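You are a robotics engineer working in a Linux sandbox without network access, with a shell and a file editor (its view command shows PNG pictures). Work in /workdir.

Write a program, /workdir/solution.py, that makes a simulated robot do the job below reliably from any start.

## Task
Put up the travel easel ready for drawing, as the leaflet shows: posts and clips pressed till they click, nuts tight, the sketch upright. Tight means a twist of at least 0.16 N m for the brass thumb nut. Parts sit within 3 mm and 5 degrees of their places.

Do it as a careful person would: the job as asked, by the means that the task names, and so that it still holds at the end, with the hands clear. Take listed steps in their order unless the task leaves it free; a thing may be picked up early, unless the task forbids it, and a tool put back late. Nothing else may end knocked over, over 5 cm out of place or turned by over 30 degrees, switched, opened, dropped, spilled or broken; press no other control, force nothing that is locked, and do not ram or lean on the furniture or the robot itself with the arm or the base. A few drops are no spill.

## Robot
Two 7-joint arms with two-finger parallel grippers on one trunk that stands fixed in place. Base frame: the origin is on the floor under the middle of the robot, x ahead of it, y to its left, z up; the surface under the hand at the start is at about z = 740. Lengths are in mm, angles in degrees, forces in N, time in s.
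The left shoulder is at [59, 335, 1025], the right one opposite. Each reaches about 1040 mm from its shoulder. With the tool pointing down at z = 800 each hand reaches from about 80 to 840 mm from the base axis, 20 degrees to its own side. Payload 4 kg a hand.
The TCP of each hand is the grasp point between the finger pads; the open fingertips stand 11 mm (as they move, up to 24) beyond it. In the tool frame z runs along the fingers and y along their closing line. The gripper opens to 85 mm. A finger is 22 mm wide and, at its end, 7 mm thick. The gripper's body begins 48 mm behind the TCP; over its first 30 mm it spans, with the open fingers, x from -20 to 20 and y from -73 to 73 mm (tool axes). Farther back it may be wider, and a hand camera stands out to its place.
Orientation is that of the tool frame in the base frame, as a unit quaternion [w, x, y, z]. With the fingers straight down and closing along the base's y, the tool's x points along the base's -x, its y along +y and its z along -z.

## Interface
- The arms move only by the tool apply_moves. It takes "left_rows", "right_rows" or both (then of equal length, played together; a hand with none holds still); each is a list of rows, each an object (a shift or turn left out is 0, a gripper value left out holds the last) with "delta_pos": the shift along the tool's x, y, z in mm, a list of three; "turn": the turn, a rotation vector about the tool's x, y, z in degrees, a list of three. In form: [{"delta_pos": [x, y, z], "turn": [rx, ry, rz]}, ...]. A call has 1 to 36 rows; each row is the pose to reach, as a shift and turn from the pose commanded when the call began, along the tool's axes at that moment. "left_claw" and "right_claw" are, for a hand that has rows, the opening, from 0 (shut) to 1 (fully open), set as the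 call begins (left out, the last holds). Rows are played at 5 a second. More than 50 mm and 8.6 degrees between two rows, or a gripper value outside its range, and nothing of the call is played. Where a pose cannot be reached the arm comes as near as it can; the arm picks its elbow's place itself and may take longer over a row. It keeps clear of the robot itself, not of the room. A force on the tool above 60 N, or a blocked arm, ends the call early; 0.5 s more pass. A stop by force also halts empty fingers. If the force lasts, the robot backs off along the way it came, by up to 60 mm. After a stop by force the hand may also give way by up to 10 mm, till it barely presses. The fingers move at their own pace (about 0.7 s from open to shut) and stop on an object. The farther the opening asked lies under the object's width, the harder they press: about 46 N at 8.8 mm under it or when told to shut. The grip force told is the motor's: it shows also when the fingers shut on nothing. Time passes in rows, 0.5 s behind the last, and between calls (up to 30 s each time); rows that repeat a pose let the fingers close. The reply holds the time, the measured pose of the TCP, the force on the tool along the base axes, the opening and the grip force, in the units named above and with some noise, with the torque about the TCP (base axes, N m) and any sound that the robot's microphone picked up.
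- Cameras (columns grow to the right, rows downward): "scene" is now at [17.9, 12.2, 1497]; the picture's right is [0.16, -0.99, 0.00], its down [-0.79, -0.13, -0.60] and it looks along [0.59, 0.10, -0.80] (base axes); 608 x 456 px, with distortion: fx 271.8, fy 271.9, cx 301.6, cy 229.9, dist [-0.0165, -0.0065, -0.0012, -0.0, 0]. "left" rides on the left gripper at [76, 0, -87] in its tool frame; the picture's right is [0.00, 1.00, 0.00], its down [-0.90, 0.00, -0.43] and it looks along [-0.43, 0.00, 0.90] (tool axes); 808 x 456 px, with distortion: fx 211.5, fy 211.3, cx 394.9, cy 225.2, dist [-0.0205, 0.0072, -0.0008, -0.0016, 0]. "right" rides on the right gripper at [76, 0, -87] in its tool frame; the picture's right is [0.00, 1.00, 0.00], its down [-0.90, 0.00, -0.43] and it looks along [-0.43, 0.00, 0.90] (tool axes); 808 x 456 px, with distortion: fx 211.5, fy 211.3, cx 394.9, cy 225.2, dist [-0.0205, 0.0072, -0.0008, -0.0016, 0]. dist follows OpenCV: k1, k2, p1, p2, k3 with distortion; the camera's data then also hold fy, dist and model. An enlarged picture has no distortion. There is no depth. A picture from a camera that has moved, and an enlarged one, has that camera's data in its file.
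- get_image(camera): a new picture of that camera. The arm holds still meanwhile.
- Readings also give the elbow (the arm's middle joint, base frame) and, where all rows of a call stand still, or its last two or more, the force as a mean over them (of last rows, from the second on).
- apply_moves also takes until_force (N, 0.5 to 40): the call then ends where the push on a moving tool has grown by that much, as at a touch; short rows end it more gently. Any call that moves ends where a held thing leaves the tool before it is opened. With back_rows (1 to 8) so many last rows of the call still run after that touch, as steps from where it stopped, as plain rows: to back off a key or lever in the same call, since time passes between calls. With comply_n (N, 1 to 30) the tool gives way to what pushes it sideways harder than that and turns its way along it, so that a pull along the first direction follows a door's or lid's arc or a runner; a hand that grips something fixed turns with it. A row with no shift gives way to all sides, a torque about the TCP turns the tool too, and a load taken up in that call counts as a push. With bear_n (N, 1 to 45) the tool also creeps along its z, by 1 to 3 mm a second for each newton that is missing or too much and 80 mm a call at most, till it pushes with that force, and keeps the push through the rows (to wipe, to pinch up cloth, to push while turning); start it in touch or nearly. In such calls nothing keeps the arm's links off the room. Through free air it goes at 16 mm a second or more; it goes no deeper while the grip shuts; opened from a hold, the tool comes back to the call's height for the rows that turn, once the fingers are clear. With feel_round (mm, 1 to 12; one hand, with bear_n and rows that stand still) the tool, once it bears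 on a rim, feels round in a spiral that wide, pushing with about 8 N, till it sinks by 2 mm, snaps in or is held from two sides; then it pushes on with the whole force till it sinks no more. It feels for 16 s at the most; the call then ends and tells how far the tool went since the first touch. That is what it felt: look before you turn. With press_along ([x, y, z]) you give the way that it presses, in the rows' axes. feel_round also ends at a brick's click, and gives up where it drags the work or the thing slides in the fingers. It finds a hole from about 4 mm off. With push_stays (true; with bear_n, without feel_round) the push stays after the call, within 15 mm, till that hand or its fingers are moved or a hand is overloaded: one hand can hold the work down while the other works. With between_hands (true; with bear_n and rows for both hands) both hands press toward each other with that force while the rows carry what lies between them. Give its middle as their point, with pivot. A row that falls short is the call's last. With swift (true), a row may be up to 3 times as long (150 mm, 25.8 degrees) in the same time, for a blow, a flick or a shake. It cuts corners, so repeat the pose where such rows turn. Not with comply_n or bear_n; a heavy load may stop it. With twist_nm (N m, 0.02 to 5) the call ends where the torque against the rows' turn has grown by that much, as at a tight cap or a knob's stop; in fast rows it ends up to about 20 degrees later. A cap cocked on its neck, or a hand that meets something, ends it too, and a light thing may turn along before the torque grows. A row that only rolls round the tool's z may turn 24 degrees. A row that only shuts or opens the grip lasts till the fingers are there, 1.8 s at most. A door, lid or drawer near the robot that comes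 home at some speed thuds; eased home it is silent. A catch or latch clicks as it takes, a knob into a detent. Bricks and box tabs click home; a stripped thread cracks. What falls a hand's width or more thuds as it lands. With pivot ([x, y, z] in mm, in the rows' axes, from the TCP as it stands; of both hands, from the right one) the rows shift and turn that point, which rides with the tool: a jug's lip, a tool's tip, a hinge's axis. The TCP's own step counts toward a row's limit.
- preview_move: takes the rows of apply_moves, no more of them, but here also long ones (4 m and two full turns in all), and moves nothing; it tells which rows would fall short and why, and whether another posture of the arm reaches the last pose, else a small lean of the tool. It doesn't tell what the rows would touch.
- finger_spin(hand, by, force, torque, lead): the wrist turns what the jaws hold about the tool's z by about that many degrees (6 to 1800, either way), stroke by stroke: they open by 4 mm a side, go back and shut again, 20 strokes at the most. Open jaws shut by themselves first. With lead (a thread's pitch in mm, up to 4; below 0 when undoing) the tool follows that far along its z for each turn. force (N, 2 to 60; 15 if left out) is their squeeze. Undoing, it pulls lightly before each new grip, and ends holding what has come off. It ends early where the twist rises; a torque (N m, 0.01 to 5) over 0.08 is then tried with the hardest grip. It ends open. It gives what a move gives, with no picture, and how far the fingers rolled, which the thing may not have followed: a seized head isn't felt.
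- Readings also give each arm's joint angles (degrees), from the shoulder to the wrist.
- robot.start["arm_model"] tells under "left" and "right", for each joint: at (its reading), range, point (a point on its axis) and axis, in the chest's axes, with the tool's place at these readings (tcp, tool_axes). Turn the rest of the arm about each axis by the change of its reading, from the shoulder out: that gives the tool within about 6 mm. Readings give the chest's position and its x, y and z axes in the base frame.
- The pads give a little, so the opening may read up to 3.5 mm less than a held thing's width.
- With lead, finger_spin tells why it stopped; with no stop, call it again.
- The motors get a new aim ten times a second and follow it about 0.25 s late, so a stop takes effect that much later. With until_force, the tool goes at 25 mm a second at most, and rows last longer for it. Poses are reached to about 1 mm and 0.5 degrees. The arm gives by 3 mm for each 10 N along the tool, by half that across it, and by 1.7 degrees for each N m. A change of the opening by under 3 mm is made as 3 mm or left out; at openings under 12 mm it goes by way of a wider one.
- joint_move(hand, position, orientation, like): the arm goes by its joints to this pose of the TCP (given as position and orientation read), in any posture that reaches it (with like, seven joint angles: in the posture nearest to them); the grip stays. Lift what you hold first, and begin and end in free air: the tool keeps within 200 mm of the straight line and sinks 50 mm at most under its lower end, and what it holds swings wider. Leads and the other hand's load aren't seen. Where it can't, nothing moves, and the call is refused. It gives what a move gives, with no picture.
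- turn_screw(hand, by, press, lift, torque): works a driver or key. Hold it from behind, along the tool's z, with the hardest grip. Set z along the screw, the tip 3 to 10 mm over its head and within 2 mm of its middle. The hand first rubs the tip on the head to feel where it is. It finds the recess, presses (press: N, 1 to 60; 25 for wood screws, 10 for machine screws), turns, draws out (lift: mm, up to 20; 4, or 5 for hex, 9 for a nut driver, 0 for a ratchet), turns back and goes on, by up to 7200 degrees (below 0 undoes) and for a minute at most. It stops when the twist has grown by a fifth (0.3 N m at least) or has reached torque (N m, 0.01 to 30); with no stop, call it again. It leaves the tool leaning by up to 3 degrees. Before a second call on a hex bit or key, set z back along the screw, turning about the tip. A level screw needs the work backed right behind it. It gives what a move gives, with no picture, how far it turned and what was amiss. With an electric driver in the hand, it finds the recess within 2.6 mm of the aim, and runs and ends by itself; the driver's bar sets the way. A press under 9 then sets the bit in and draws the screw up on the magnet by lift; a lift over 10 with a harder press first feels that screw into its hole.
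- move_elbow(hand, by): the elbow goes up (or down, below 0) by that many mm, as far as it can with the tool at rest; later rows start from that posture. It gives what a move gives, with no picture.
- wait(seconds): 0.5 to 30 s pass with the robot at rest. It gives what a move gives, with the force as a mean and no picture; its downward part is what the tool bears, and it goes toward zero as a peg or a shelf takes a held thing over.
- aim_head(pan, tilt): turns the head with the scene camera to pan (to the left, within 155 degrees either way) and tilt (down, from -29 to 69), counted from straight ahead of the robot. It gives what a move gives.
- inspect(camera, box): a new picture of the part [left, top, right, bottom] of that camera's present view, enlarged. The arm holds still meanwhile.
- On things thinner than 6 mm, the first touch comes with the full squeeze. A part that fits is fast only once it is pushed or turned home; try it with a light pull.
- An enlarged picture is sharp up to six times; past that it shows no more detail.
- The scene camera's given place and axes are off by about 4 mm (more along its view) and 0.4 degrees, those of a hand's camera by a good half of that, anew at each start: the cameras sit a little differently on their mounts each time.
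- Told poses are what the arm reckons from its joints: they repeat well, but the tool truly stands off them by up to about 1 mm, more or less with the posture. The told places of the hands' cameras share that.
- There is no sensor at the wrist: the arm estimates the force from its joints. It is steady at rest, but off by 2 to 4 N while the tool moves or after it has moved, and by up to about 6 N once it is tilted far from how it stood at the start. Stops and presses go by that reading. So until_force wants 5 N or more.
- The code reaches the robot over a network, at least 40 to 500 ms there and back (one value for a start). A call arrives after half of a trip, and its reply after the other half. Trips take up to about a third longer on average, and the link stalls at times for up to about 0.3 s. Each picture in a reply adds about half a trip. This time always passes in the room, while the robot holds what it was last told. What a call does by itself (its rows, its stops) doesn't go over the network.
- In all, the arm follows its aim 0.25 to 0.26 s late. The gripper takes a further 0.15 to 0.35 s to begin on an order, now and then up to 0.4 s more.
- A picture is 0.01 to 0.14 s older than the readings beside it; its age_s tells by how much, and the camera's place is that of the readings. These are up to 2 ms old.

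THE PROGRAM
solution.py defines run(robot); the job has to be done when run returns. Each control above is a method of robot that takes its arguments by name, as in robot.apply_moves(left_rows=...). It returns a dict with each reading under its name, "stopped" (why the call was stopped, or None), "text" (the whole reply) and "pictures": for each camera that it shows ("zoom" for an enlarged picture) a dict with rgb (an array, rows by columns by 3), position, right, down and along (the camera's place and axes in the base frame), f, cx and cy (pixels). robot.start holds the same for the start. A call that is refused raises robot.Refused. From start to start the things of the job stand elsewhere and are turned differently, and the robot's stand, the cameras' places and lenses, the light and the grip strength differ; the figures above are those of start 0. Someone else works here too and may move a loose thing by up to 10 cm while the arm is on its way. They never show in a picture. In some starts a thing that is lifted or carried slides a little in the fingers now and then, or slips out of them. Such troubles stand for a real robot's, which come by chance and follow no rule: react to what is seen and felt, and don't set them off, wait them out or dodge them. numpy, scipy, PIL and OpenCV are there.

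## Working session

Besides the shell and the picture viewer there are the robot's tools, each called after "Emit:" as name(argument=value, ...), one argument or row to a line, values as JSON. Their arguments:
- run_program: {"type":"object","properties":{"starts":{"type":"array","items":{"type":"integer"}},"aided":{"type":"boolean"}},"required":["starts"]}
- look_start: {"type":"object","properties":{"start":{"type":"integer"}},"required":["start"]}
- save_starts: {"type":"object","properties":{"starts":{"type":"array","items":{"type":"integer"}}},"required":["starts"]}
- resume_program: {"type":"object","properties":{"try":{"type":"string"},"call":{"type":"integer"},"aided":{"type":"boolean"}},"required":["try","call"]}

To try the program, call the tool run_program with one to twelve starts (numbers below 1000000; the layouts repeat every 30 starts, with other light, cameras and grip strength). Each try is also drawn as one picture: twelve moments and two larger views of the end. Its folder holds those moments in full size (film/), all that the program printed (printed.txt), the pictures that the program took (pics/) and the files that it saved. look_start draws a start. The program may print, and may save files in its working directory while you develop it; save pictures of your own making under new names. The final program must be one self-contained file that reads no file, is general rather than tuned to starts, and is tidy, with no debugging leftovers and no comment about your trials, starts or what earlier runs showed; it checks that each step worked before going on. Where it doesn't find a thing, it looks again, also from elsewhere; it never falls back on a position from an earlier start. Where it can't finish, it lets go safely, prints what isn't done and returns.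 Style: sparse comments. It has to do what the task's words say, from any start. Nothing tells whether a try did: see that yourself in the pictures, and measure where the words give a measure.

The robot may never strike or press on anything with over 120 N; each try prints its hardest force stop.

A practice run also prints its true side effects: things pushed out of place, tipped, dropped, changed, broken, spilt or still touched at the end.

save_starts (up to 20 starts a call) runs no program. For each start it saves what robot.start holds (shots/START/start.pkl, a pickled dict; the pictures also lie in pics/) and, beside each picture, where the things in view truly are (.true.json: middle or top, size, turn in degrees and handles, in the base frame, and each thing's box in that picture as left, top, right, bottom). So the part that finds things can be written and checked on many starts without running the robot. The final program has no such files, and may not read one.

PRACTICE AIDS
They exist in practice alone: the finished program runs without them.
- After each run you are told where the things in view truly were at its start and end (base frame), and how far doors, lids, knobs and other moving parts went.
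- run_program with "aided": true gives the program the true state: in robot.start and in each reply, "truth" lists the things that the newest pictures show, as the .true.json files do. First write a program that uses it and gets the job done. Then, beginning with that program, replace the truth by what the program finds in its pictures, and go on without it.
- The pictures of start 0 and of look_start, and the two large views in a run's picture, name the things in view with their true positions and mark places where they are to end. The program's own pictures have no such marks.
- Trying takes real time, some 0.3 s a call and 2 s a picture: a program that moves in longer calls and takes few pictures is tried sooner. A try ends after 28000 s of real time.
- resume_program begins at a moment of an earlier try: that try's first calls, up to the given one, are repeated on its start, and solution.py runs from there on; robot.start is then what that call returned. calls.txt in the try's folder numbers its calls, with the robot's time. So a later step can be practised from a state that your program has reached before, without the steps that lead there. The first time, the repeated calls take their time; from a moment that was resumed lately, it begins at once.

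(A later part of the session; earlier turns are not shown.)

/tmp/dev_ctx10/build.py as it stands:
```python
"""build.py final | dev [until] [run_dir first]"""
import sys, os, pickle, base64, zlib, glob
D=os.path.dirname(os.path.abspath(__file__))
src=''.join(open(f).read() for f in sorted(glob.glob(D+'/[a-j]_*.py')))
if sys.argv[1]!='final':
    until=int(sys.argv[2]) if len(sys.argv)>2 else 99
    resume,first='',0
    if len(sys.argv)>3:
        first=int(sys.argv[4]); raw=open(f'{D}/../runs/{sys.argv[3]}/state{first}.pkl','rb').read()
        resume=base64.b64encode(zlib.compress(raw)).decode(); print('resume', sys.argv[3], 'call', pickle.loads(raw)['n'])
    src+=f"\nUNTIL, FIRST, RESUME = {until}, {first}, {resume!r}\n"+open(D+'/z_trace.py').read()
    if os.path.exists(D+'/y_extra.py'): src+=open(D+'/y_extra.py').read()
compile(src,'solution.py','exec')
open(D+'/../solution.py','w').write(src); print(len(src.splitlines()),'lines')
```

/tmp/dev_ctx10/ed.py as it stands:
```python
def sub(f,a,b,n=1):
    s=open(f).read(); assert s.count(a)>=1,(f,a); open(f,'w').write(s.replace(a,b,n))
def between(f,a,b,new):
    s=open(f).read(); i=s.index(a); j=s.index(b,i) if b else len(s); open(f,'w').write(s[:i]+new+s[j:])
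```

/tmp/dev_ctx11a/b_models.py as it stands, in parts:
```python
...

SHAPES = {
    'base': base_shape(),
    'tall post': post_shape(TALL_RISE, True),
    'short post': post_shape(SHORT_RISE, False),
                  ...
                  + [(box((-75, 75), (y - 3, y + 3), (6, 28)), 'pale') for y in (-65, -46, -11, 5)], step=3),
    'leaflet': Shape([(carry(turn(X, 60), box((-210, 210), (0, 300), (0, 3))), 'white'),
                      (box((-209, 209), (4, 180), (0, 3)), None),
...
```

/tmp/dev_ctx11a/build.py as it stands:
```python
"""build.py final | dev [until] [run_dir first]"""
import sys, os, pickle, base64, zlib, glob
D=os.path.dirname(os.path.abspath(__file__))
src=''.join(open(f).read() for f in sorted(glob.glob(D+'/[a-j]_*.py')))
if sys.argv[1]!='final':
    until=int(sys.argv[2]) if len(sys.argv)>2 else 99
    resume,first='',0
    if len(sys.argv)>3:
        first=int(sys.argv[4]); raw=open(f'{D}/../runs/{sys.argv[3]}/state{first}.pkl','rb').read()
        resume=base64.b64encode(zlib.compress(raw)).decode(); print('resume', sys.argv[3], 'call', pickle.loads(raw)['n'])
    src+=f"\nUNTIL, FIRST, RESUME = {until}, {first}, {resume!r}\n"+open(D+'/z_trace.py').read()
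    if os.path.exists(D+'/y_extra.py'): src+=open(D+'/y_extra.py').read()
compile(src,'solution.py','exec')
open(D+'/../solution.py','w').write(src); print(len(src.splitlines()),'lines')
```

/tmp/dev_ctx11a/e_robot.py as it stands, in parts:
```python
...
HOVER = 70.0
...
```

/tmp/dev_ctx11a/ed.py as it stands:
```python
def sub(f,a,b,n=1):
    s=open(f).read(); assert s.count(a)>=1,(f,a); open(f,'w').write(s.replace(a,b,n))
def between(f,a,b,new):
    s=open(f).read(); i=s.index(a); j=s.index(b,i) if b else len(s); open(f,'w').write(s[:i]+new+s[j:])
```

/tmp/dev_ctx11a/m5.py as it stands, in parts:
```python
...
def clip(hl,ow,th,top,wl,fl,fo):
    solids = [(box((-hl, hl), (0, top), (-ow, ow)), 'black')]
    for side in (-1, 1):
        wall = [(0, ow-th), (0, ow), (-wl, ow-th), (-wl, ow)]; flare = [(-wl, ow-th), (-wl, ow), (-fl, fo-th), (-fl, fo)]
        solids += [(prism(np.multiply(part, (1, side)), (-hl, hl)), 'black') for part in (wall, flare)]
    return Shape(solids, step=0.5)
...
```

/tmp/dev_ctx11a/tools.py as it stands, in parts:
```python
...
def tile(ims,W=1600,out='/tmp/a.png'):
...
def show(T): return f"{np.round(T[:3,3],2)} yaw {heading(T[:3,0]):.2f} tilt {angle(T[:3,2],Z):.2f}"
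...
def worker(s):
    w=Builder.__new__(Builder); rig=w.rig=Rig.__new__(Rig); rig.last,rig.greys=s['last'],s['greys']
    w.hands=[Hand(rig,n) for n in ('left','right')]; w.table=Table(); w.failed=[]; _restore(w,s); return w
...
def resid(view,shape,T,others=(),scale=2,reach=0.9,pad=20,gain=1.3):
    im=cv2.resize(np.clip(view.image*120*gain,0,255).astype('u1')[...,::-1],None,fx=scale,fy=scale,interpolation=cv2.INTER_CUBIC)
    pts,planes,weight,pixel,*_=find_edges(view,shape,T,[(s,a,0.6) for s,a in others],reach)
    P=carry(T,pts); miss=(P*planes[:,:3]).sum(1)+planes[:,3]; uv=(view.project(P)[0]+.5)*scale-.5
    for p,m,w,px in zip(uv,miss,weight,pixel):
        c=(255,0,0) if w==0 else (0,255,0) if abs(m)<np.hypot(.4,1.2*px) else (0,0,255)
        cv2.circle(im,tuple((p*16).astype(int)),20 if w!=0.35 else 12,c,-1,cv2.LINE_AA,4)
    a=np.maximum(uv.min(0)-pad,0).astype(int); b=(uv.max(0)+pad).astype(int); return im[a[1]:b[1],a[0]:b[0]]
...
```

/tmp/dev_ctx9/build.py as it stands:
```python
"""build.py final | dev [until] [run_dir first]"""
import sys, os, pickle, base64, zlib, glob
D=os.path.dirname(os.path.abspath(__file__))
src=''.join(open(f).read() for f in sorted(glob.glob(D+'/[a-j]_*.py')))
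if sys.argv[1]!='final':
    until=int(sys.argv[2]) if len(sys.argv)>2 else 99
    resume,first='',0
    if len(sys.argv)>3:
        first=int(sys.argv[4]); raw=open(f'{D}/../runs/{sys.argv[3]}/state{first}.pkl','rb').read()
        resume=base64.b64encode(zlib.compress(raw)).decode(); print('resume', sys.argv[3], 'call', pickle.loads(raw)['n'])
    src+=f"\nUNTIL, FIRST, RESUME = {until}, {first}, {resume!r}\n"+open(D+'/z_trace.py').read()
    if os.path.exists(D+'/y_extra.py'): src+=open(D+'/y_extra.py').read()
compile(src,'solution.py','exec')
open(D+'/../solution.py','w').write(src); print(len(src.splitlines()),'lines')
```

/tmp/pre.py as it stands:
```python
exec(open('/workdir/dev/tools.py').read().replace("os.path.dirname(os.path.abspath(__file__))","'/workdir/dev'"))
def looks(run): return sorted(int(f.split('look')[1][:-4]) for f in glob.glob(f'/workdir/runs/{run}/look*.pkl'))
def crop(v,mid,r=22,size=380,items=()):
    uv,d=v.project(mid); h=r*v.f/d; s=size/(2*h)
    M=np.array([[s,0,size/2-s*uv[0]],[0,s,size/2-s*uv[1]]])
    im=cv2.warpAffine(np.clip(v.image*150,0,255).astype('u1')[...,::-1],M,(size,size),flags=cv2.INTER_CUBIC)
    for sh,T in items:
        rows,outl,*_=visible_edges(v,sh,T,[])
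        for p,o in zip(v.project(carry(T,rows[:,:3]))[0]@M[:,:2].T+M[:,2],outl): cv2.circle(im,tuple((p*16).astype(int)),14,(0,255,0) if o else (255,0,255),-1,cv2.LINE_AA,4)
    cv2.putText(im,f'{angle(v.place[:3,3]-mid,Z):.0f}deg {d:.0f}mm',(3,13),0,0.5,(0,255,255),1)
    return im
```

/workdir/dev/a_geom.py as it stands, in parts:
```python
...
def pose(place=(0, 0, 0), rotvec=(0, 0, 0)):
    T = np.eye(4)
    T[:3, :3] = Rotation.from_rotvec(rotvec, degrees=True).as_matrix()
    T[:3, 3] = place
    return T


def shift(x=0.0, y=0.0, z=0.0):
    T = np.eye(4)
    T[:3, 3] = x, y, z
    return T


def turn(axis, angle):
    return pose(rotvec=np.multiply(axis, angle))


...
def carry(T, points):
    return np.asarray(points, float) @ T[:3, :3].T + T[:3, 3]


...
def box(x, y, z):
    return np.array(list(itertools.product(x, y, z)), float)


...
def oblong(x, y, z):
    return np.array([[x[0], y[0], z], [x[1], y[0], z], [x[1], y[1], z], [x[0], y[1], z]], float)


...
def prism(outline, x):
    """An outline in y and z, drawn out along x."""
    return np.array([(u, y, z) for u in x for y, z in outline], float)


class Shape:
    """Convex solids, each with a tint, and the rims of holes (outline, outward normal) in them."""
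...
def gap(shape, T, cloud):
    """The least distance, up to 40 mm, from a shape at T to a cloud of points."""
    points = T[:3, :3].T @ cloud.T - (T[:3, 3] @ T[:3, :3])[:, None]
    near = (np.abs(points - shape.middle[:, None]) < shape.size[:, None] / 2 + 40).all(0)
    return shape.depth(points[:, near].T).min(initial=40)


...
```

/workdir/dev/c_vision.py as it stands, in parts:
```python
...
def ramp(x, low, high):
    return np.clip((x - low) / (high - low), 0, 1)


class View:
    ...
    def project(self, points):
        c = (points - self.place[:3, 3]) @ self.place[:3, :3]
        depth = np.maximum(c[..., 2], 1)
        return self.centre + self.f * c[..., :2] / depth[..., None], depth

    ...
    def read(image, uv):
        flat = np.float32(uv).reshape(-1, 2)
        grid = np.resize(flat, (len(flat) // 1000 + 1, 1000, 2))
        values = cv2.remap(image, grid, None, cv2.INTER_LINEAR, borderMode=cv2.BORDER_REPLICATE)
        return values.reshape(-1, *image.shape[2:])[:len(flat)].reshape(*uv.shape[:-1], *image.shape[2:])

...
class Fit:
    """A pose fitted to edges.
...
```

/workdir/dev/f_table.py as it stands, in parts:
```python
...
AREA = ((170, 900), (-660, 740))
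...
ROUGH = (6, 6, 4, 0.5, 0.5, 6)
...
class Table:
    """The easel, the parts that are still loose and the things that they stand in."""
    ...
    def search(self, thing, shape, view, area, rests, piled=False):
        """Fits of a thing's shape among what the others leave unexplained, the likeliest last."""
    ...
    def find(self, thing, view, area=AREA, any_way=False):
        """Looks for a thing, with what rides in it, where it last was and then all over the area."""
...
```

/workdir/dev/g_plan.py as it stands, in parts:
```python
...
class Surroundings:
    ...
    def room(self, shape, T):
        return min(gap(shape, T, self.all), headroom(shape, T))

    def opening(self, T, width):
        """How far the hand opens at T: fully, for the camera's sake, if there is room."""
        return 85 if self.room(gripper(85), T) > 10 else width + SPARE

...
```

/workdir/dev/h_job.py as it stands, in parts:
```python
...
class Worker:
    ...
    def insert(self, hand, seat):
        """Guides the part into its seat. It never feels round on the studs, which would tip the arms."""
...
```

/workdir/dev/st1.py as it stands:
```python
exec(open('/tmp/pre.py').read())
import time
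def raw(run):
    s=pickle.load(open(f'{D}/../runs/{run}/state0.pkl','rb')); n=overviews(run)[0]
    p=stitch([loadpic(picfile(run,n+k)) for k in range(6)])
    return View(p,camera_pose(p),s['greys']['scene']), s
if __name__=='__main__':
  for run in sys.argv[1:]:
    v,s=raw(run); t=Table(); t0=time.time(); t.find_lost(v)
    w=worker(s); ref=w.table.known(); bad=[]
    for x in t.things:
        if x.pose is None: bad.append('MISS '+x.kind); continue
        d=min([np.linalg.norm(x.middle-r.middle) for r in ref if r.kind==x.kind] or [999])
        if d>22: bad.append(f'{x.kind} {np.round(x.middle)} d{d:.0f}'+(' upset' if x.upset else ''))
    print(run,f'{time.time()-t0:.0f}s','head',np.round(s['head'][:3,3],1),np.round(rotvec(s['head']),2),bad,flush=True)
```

```bash
cd /workdir/dev; cat > /tmp/e1.py <<'EOF'
import sys; sys.path.insert(0,'/workdir/dev')
from ed import *
between('g_plan.py',"        near = min(gap(shape, T, self.rough)","\n\ndef pose_cost","""        above = T @ shift(z=-HOVER)
        near = min(gap(shape, T, self.rough), self.room(shape, above))
        return np.inf if near < 1.5 else 5 * ramp(near, 10, 1.5) ** 2 + 3 * (self.opening(above, width) < 85)
""")
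EOF
python /tmp/e1.py; cat > /tmp/v1.py <<'EOF'
exec(open('st1.py').read().split("if __name__")[0])
ims=[]
v,s=raw('023_start7'); t=Table(); t.find(t.things[1],v); w=worker(s)
for tb in (t,w.table):
    x=tb.things[1]; f=Fit(x.shape,x.pose,v,[],ROUGH); print(show(x.pose),f.support); ims.append(resid(v,x.shape,x.pose,scale=1))
v,s=raw('024_start17'); w=worker(s)
for x in w.table.things:
    if x.kind=='nut': print(x.middle); ims.append(crop(v,x.middle,40,300))
ims.append(crop(v,np.array([418,-223,746.]),40,300))
tile(ims)
EOF
python /tmp/v1.py
```

```text
[746.8   33.19 740.  ] yaw -84.11 tilt 0.00 0.9426677563612779
[703.44  29.57 740.  ] yaw -84.44 tilt 0.00 0.3256416679988611
[1002.75  582.49  746.5 ]
[ 490.73 -414.77  746.5 ]
```

View /tmp/a.png

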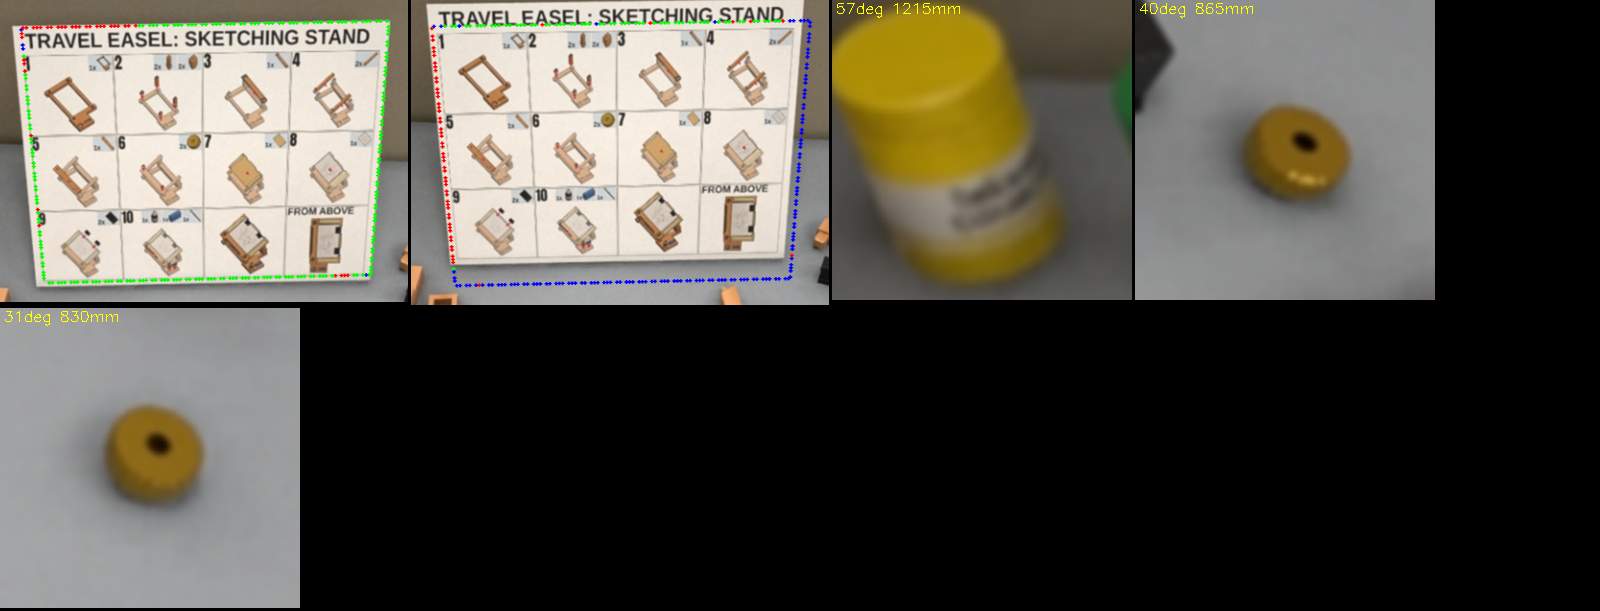

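```bash
cd /workdir/dev; cat > /tmp/v1.py <<'EOF'
exec(open('st1.py').read().split("if __name__")[0])
ims=[]
for run in ['030_start167','029_start156','030_start160']:
    v,s=raw(run); v.place=v.place@s['head']; w=worker(s); x=w.table.things[1]
    f=Fit(x.shape,x.pose,v,[],ROUGH); print(show(f.pose),f.support)
    g=np.dstack(np.meshgrid(np.arange(-230,230,.88),np.arange(320,-20,-.88),0)); P=carry(f.pose@turn(X,60),g+3*Z)
    im=np.clip(v.read(v.image,v.project(P)[0])*140,0,255).astype('u1')[...,::-1].copy(); ims.append(im)
    L=im.astype(float).mean(2); xs=g[0,:,0]; ys=g[:,0,1]
    from scipy.signal import find_peaks
    a=np.median(L[(ys>10)&(ys<260)],0); b=np.median(L[:,abs(xs)<195],1)
    print(' x lines',xs[find_peaks(-a,prominence=8)[0]],'edges',xs[find_peaks(abs(np.gradient(a)),height=8)[0]][[0,-1]]); print(' y lines',ys[find_peaks(-b,prominence=8)[0]],'edges',ys[find_peaks(abs(np.gradient(b)),height=8)[0]][[0,-1]])
tile(ims)
EOF
python /tmp/v1.py
```

```text
[796.04  23.05 744.15] yaw -93.84 tilt 0.12 1.0
 x lines [-200.96 -142.   -138.48 -100.64  -49.6   -39.04   -0.32   56.    100.88  153.68  166.88  201.2 ] edges [-210.64  210.  ]
 y lines [290.08 283.92 278.64 268.96 181.84  93.84  42.8    6.72  -2.08] edges [299.76  -0.32]
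[693.04  70.23 745.08] yaw -82.12 tilt 0.12 0.9999999999999998
 x lines [-200.96 -140.24 -100.64  -38.16    0.56   56.    100.88  153.68  166.88  201.2 ] edges [-209.76  210.  ]
 y lines [290.08 283.92 278.64 268.96 181.84  93.84  44.56   6.72  -2.08] edges [299.76  -0.32]
[747.57 112.08 744.37] yaw -84.96 tilt 0.05 0.9999999999999999
 x lines [-200.96 -140.24 -100.64  -49.6   -39.04   -0.32   56.    100.88  153.68  166.88  201.2 ] edges [-210.64  210.  ]
 y lines [290.08 283.92 278.64 268.96 181.84  93.84  43.68   6.72  -2.08] edges [299.76  -0.32]
```

View /tmp/a.png

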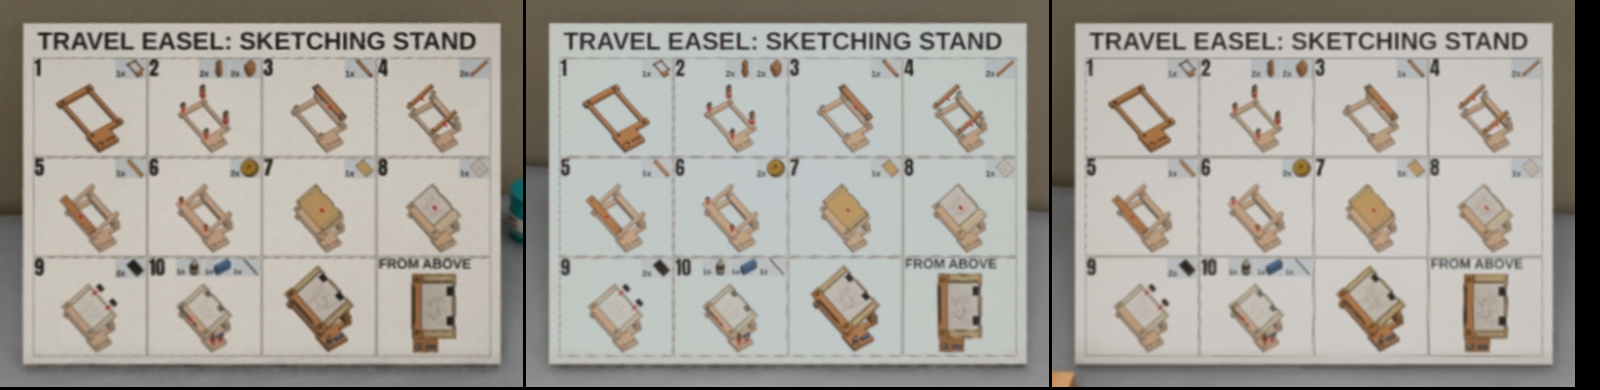

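```bash
cd /workdir/dev; cat > /tmp/e1.py <<'EOF'
import sys; sys.path.insert(0,'/workdir/dev')
from ed import *
between('b_models.py',"    'leaflet': Shape([(carry","}\nUPRIGHT","    'leaflet': leaflet_shape(),\n")
sub('b_models.py',"\n\nSHAPES = {","""

def leaflet_shape():
    page = shift(z=4.4) @ turn(X, 60)
    solids = [(carry(page, box((-210, 210), (0, 300), (0, 3))), 'white'), (box((-209, 209), (4, 180), (0, 3)), None),
              (prism([(8, 3), (172, 3), (140, 235)], (-128, 128)), None)]
    return Shape(solids, [(carry(page, oblong((-201, 201), (6.7, 269), 3)), page[:3, 2])], step=4)


SHAPES = {""")
EOF
python /tmp/e1.py; cat > st8.py <<'EOF'
exec(open('st1.py').read().split("if __name__")[0])
import time
for run in sys.argv[1:]:
    v,s=raw(run); t=Table(); x=t.things[1]; t0=time.time()
    F=t.search(x,x.shape,v,AREA,[np.eye(4)])
    print(run,f'{time.time()-t0:.1f}s',[f'{f.support:.2f}/{f.tint:.2f} {np.round(f.pose[:3,3])}' for f in F[::-1][:3]],flush=True)
EOF
sleep 200; cat /tmp/o1.txt /tmp/o2.txt | sed 's/head \[[^]]*\] \[[^]]*\]//' | grep -v "\[\]$" | sort | awk '$1>"025_start26"'; cat /tmp/o1.txt /tmp/o2.txt | wc -l;  python st8.py 023_start7 030_start157 030_start167
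```

```text
026_start34 33s  ['nut [ 238. -115.  746.] d386']
027_start34 32s  ['nut [ 238. -115.  746.] d386']
029_start150 37s  ['pencil [438. 184. 756.] d25']
50
023_start7 3.5s ['0.72/0.76 [741.  43. 740.]']
030_start157 3.7s ['0.70/0.70 [742.  35. 741.]']
030_start167 3.4s ['0.97/0.67 [803.  25. 740.]', '0.96/0.67 [803.  25. 740.]']
```

```bash
cd /workdir/dev; cat > /tmp/v1.py <<'EOF'
exec(open('st1.py').read().split("if __name__")[0])
ims=[]
_f=Fit.__init__
def g(self,shape,T,*a,**k):
    _f(self,shape,T,*a,**k); print('   from',show(T),'->',show(self.pose),f'{self.support:.2f}')
Fit.__init__=g
for run in ['023_start7','030_start157']:
    v,s=raw(run); t=Table(); x=t.things[1]; print(run)
    F=t.search(x,x.shape,v,AREA,[np.eye(4)]); ims.append(resid(v,x.shape,F[-1].pose,scale=1.5))
tile(ims)
EOF
python /tmp/v1.py
```

```text
023_start7
   from [740.  40. 740.] yaw -85.41 tilt 0.00 -> [733.69  38.18 744.06] yaw -84.53 tilt 0.08 0.56
   from [739.05  33.34 740.  ] yaw -84.07 tilt 0.00 -> [739.32  33.02 740.91] yaw -83.70 tilt 0.20 0.62
   from [725.05  38.8  740.  ] yaw -85.41 tilt 0.00 -> [726.19  36.72 739.22] yaw -84.42 tilt 0.13 0.66
   from [739.83  42.43 740.  ] yaw -84.07 tilt 0.00 -> [741.21  42.64 739.92] yaw -84.51 tilt 0.05 0.72
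   from [740.43  35.03 739.92] yaw -84.51 tilt 0.05 -> [742.28  34.69 739.71] yaw -84.50 tilt 0.10 0.72
   from [725.07  38.07 739.91] yaw -84.51 tilt 0.05 -> [725.87  38.43 739.35] yaw -84.41 tilt 0.19 0.65
   from [618.  14. 740.] yaw -86.49 tilt 0.00 -> [619.75  11.13 739.36] yaw -84.33 tilt 0.06 0.21
   from [660.  -4. 740.] yaw -69.09 tilt 0.00 -> [658.35  -3.34 740.09] yaw -69.22 tilt 0.08 0.18
030_start157
   from [740.  30. 740.] yaw -84.32 tilt 0.00 -> [732.03  30.13 746.15] yaw -84.53 tilt 0.12 0.63
   from [726.42  30.16 740.  ] yaw -84.32 tilt 0.00 -> [727.17  29.48 739.74] yaw -84.31 tilt 0.09 0.55
   from [742.54  34.77 740.  ] yaw -84.32 tilt 0.00 -> [741.55  34.56 741.12] yaw -84.36 tilt 0.11 0.70
   from [743.43  25.82 740.  ] yaw -84.32 tilt 0.00 -> [742.51  26.41 741.  ] yaw -84.34 tilt 0.06 0.70
   from [725.42  29.95 741.1 ] yaw -84.36 tilt 0.11 -> [727.01  29.47 739.89] yaw -84.35 tilt 0.18 0.56
   from [741.55  34.56 741.12] yaw -84.36 tilt 0.11 -> [741.5   34.59 741.17] yaw -84.41 tilt 0.21 0.70
   from [674.   0. 740.] yaw -73.44 tilt 0.00 -> [672.26   3.71 740.64] yaw -74.28 tilt 0.03 0.14
   from [622.   8. 740.] yaw -86.49 tilt 0.00 -> [623.58   6.04 738.96] yaw -84.92 tilt 0.17 0.27
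   from [646.  -2. 740.] yaw -73.44 tilt 0.00 -> [645.24  -1.76 739.33] yaw -73.02 tilt 0.13 0.13
   from [756. -70. 740.] yaw -56.04 tilt 0.00 -> [757.52 -70.56 740.75] yaw -54.64 tilt 0.02 0.19
   from [794. 108. 740.] yaw -103.90 tilt 0.00 -> [792.54 107.58 740.14] yaw -103.61 tilt 0.09 0.22
   from [794. -42. 740.] yaw -64.74 tilt 0.00 -> [795.12 -41.91 739.7 ] yaw -64.64 tilt 0.06 0.22
   from [798.  56. 740.] yaw -126.74 tilt 0.00 -> [798.1   56.17 739.87] yaw -126.17 tilt 0.07 0.20
```

View /tmp/a.png

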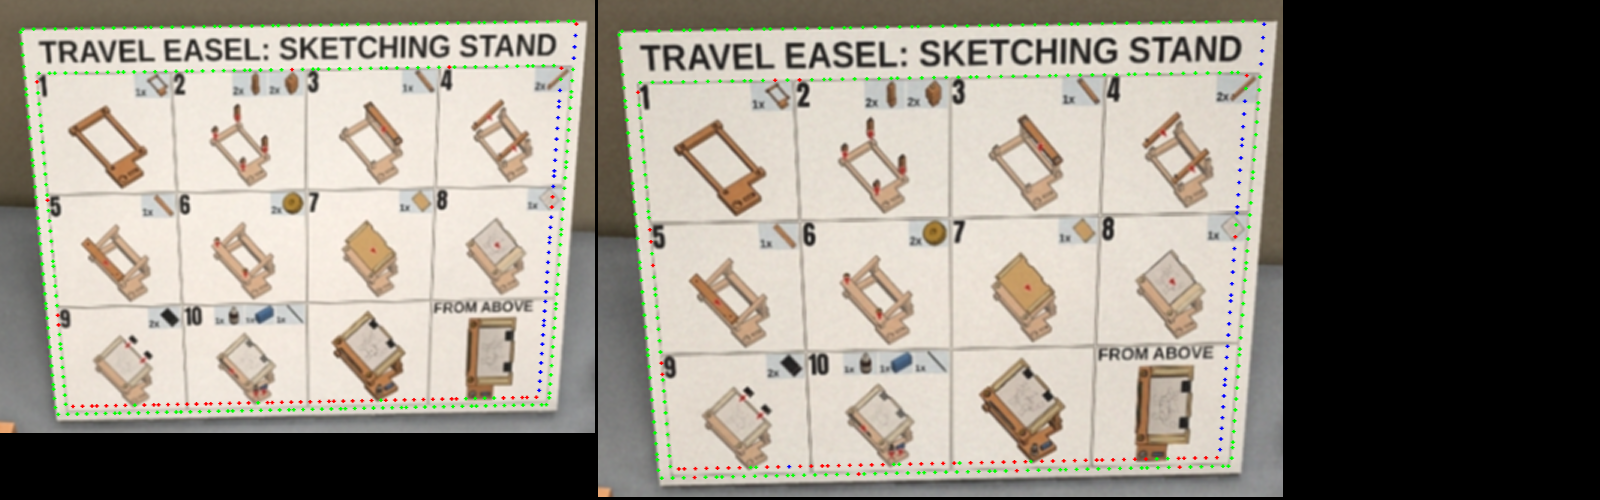

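```bash
cd /workdir/dev; sleep 100; cat /tmp/o1.txt /tmp/o2.txt | sed 's/head \[[^]]*\] \[[^]]*\]//' | grep -v "\[\]$" | sort | awk '$1>"029_start150"'; cat /tmp/o1.txt /tmp/o2.txt | wc -l; python build.py dev; timeout 400 python dry.py ../runs/028_start120 2>&1 | tail -8
```

```text
029_start156 38s  ['nut [256. -62. 747.] d75']
030_start157 41s  ['leaflet [838.  34. 871.] d999']
58
2181 lines
../runs/028_start120 1 0 3 4 1 1 0 2 1 0 3 1 7' 7' 0 0 0 | j [ 79  86  80 123  95 104 128] minJ2 11 jm 4 short 0 42s 
```

```bash
cd /workdir/dev; sleep 45; cat /tmp/o1.txt /tmp/o2.txt | sed 's/head \[[^]]*\] \[[^]]*\]//' | grep -v "\[\]$" | sort | awk '$1>"030_start157"'; cat /tmp/o1.txt /tmp/o2.txt | wc -l; pgrep -f st1.py; rm -rf /tmp/dev_ctx12a; mkdir /tmp/dev_ctx12a; cp [a-j]_*.py z_trace.py /tmp/dev_ctx12a
```

```text
030_start167 54s  ['rack [665. 528. 754.] d999', 'board [661. 556. 824.] d999', 'pad [667. 502. 820.] d999']
62
```

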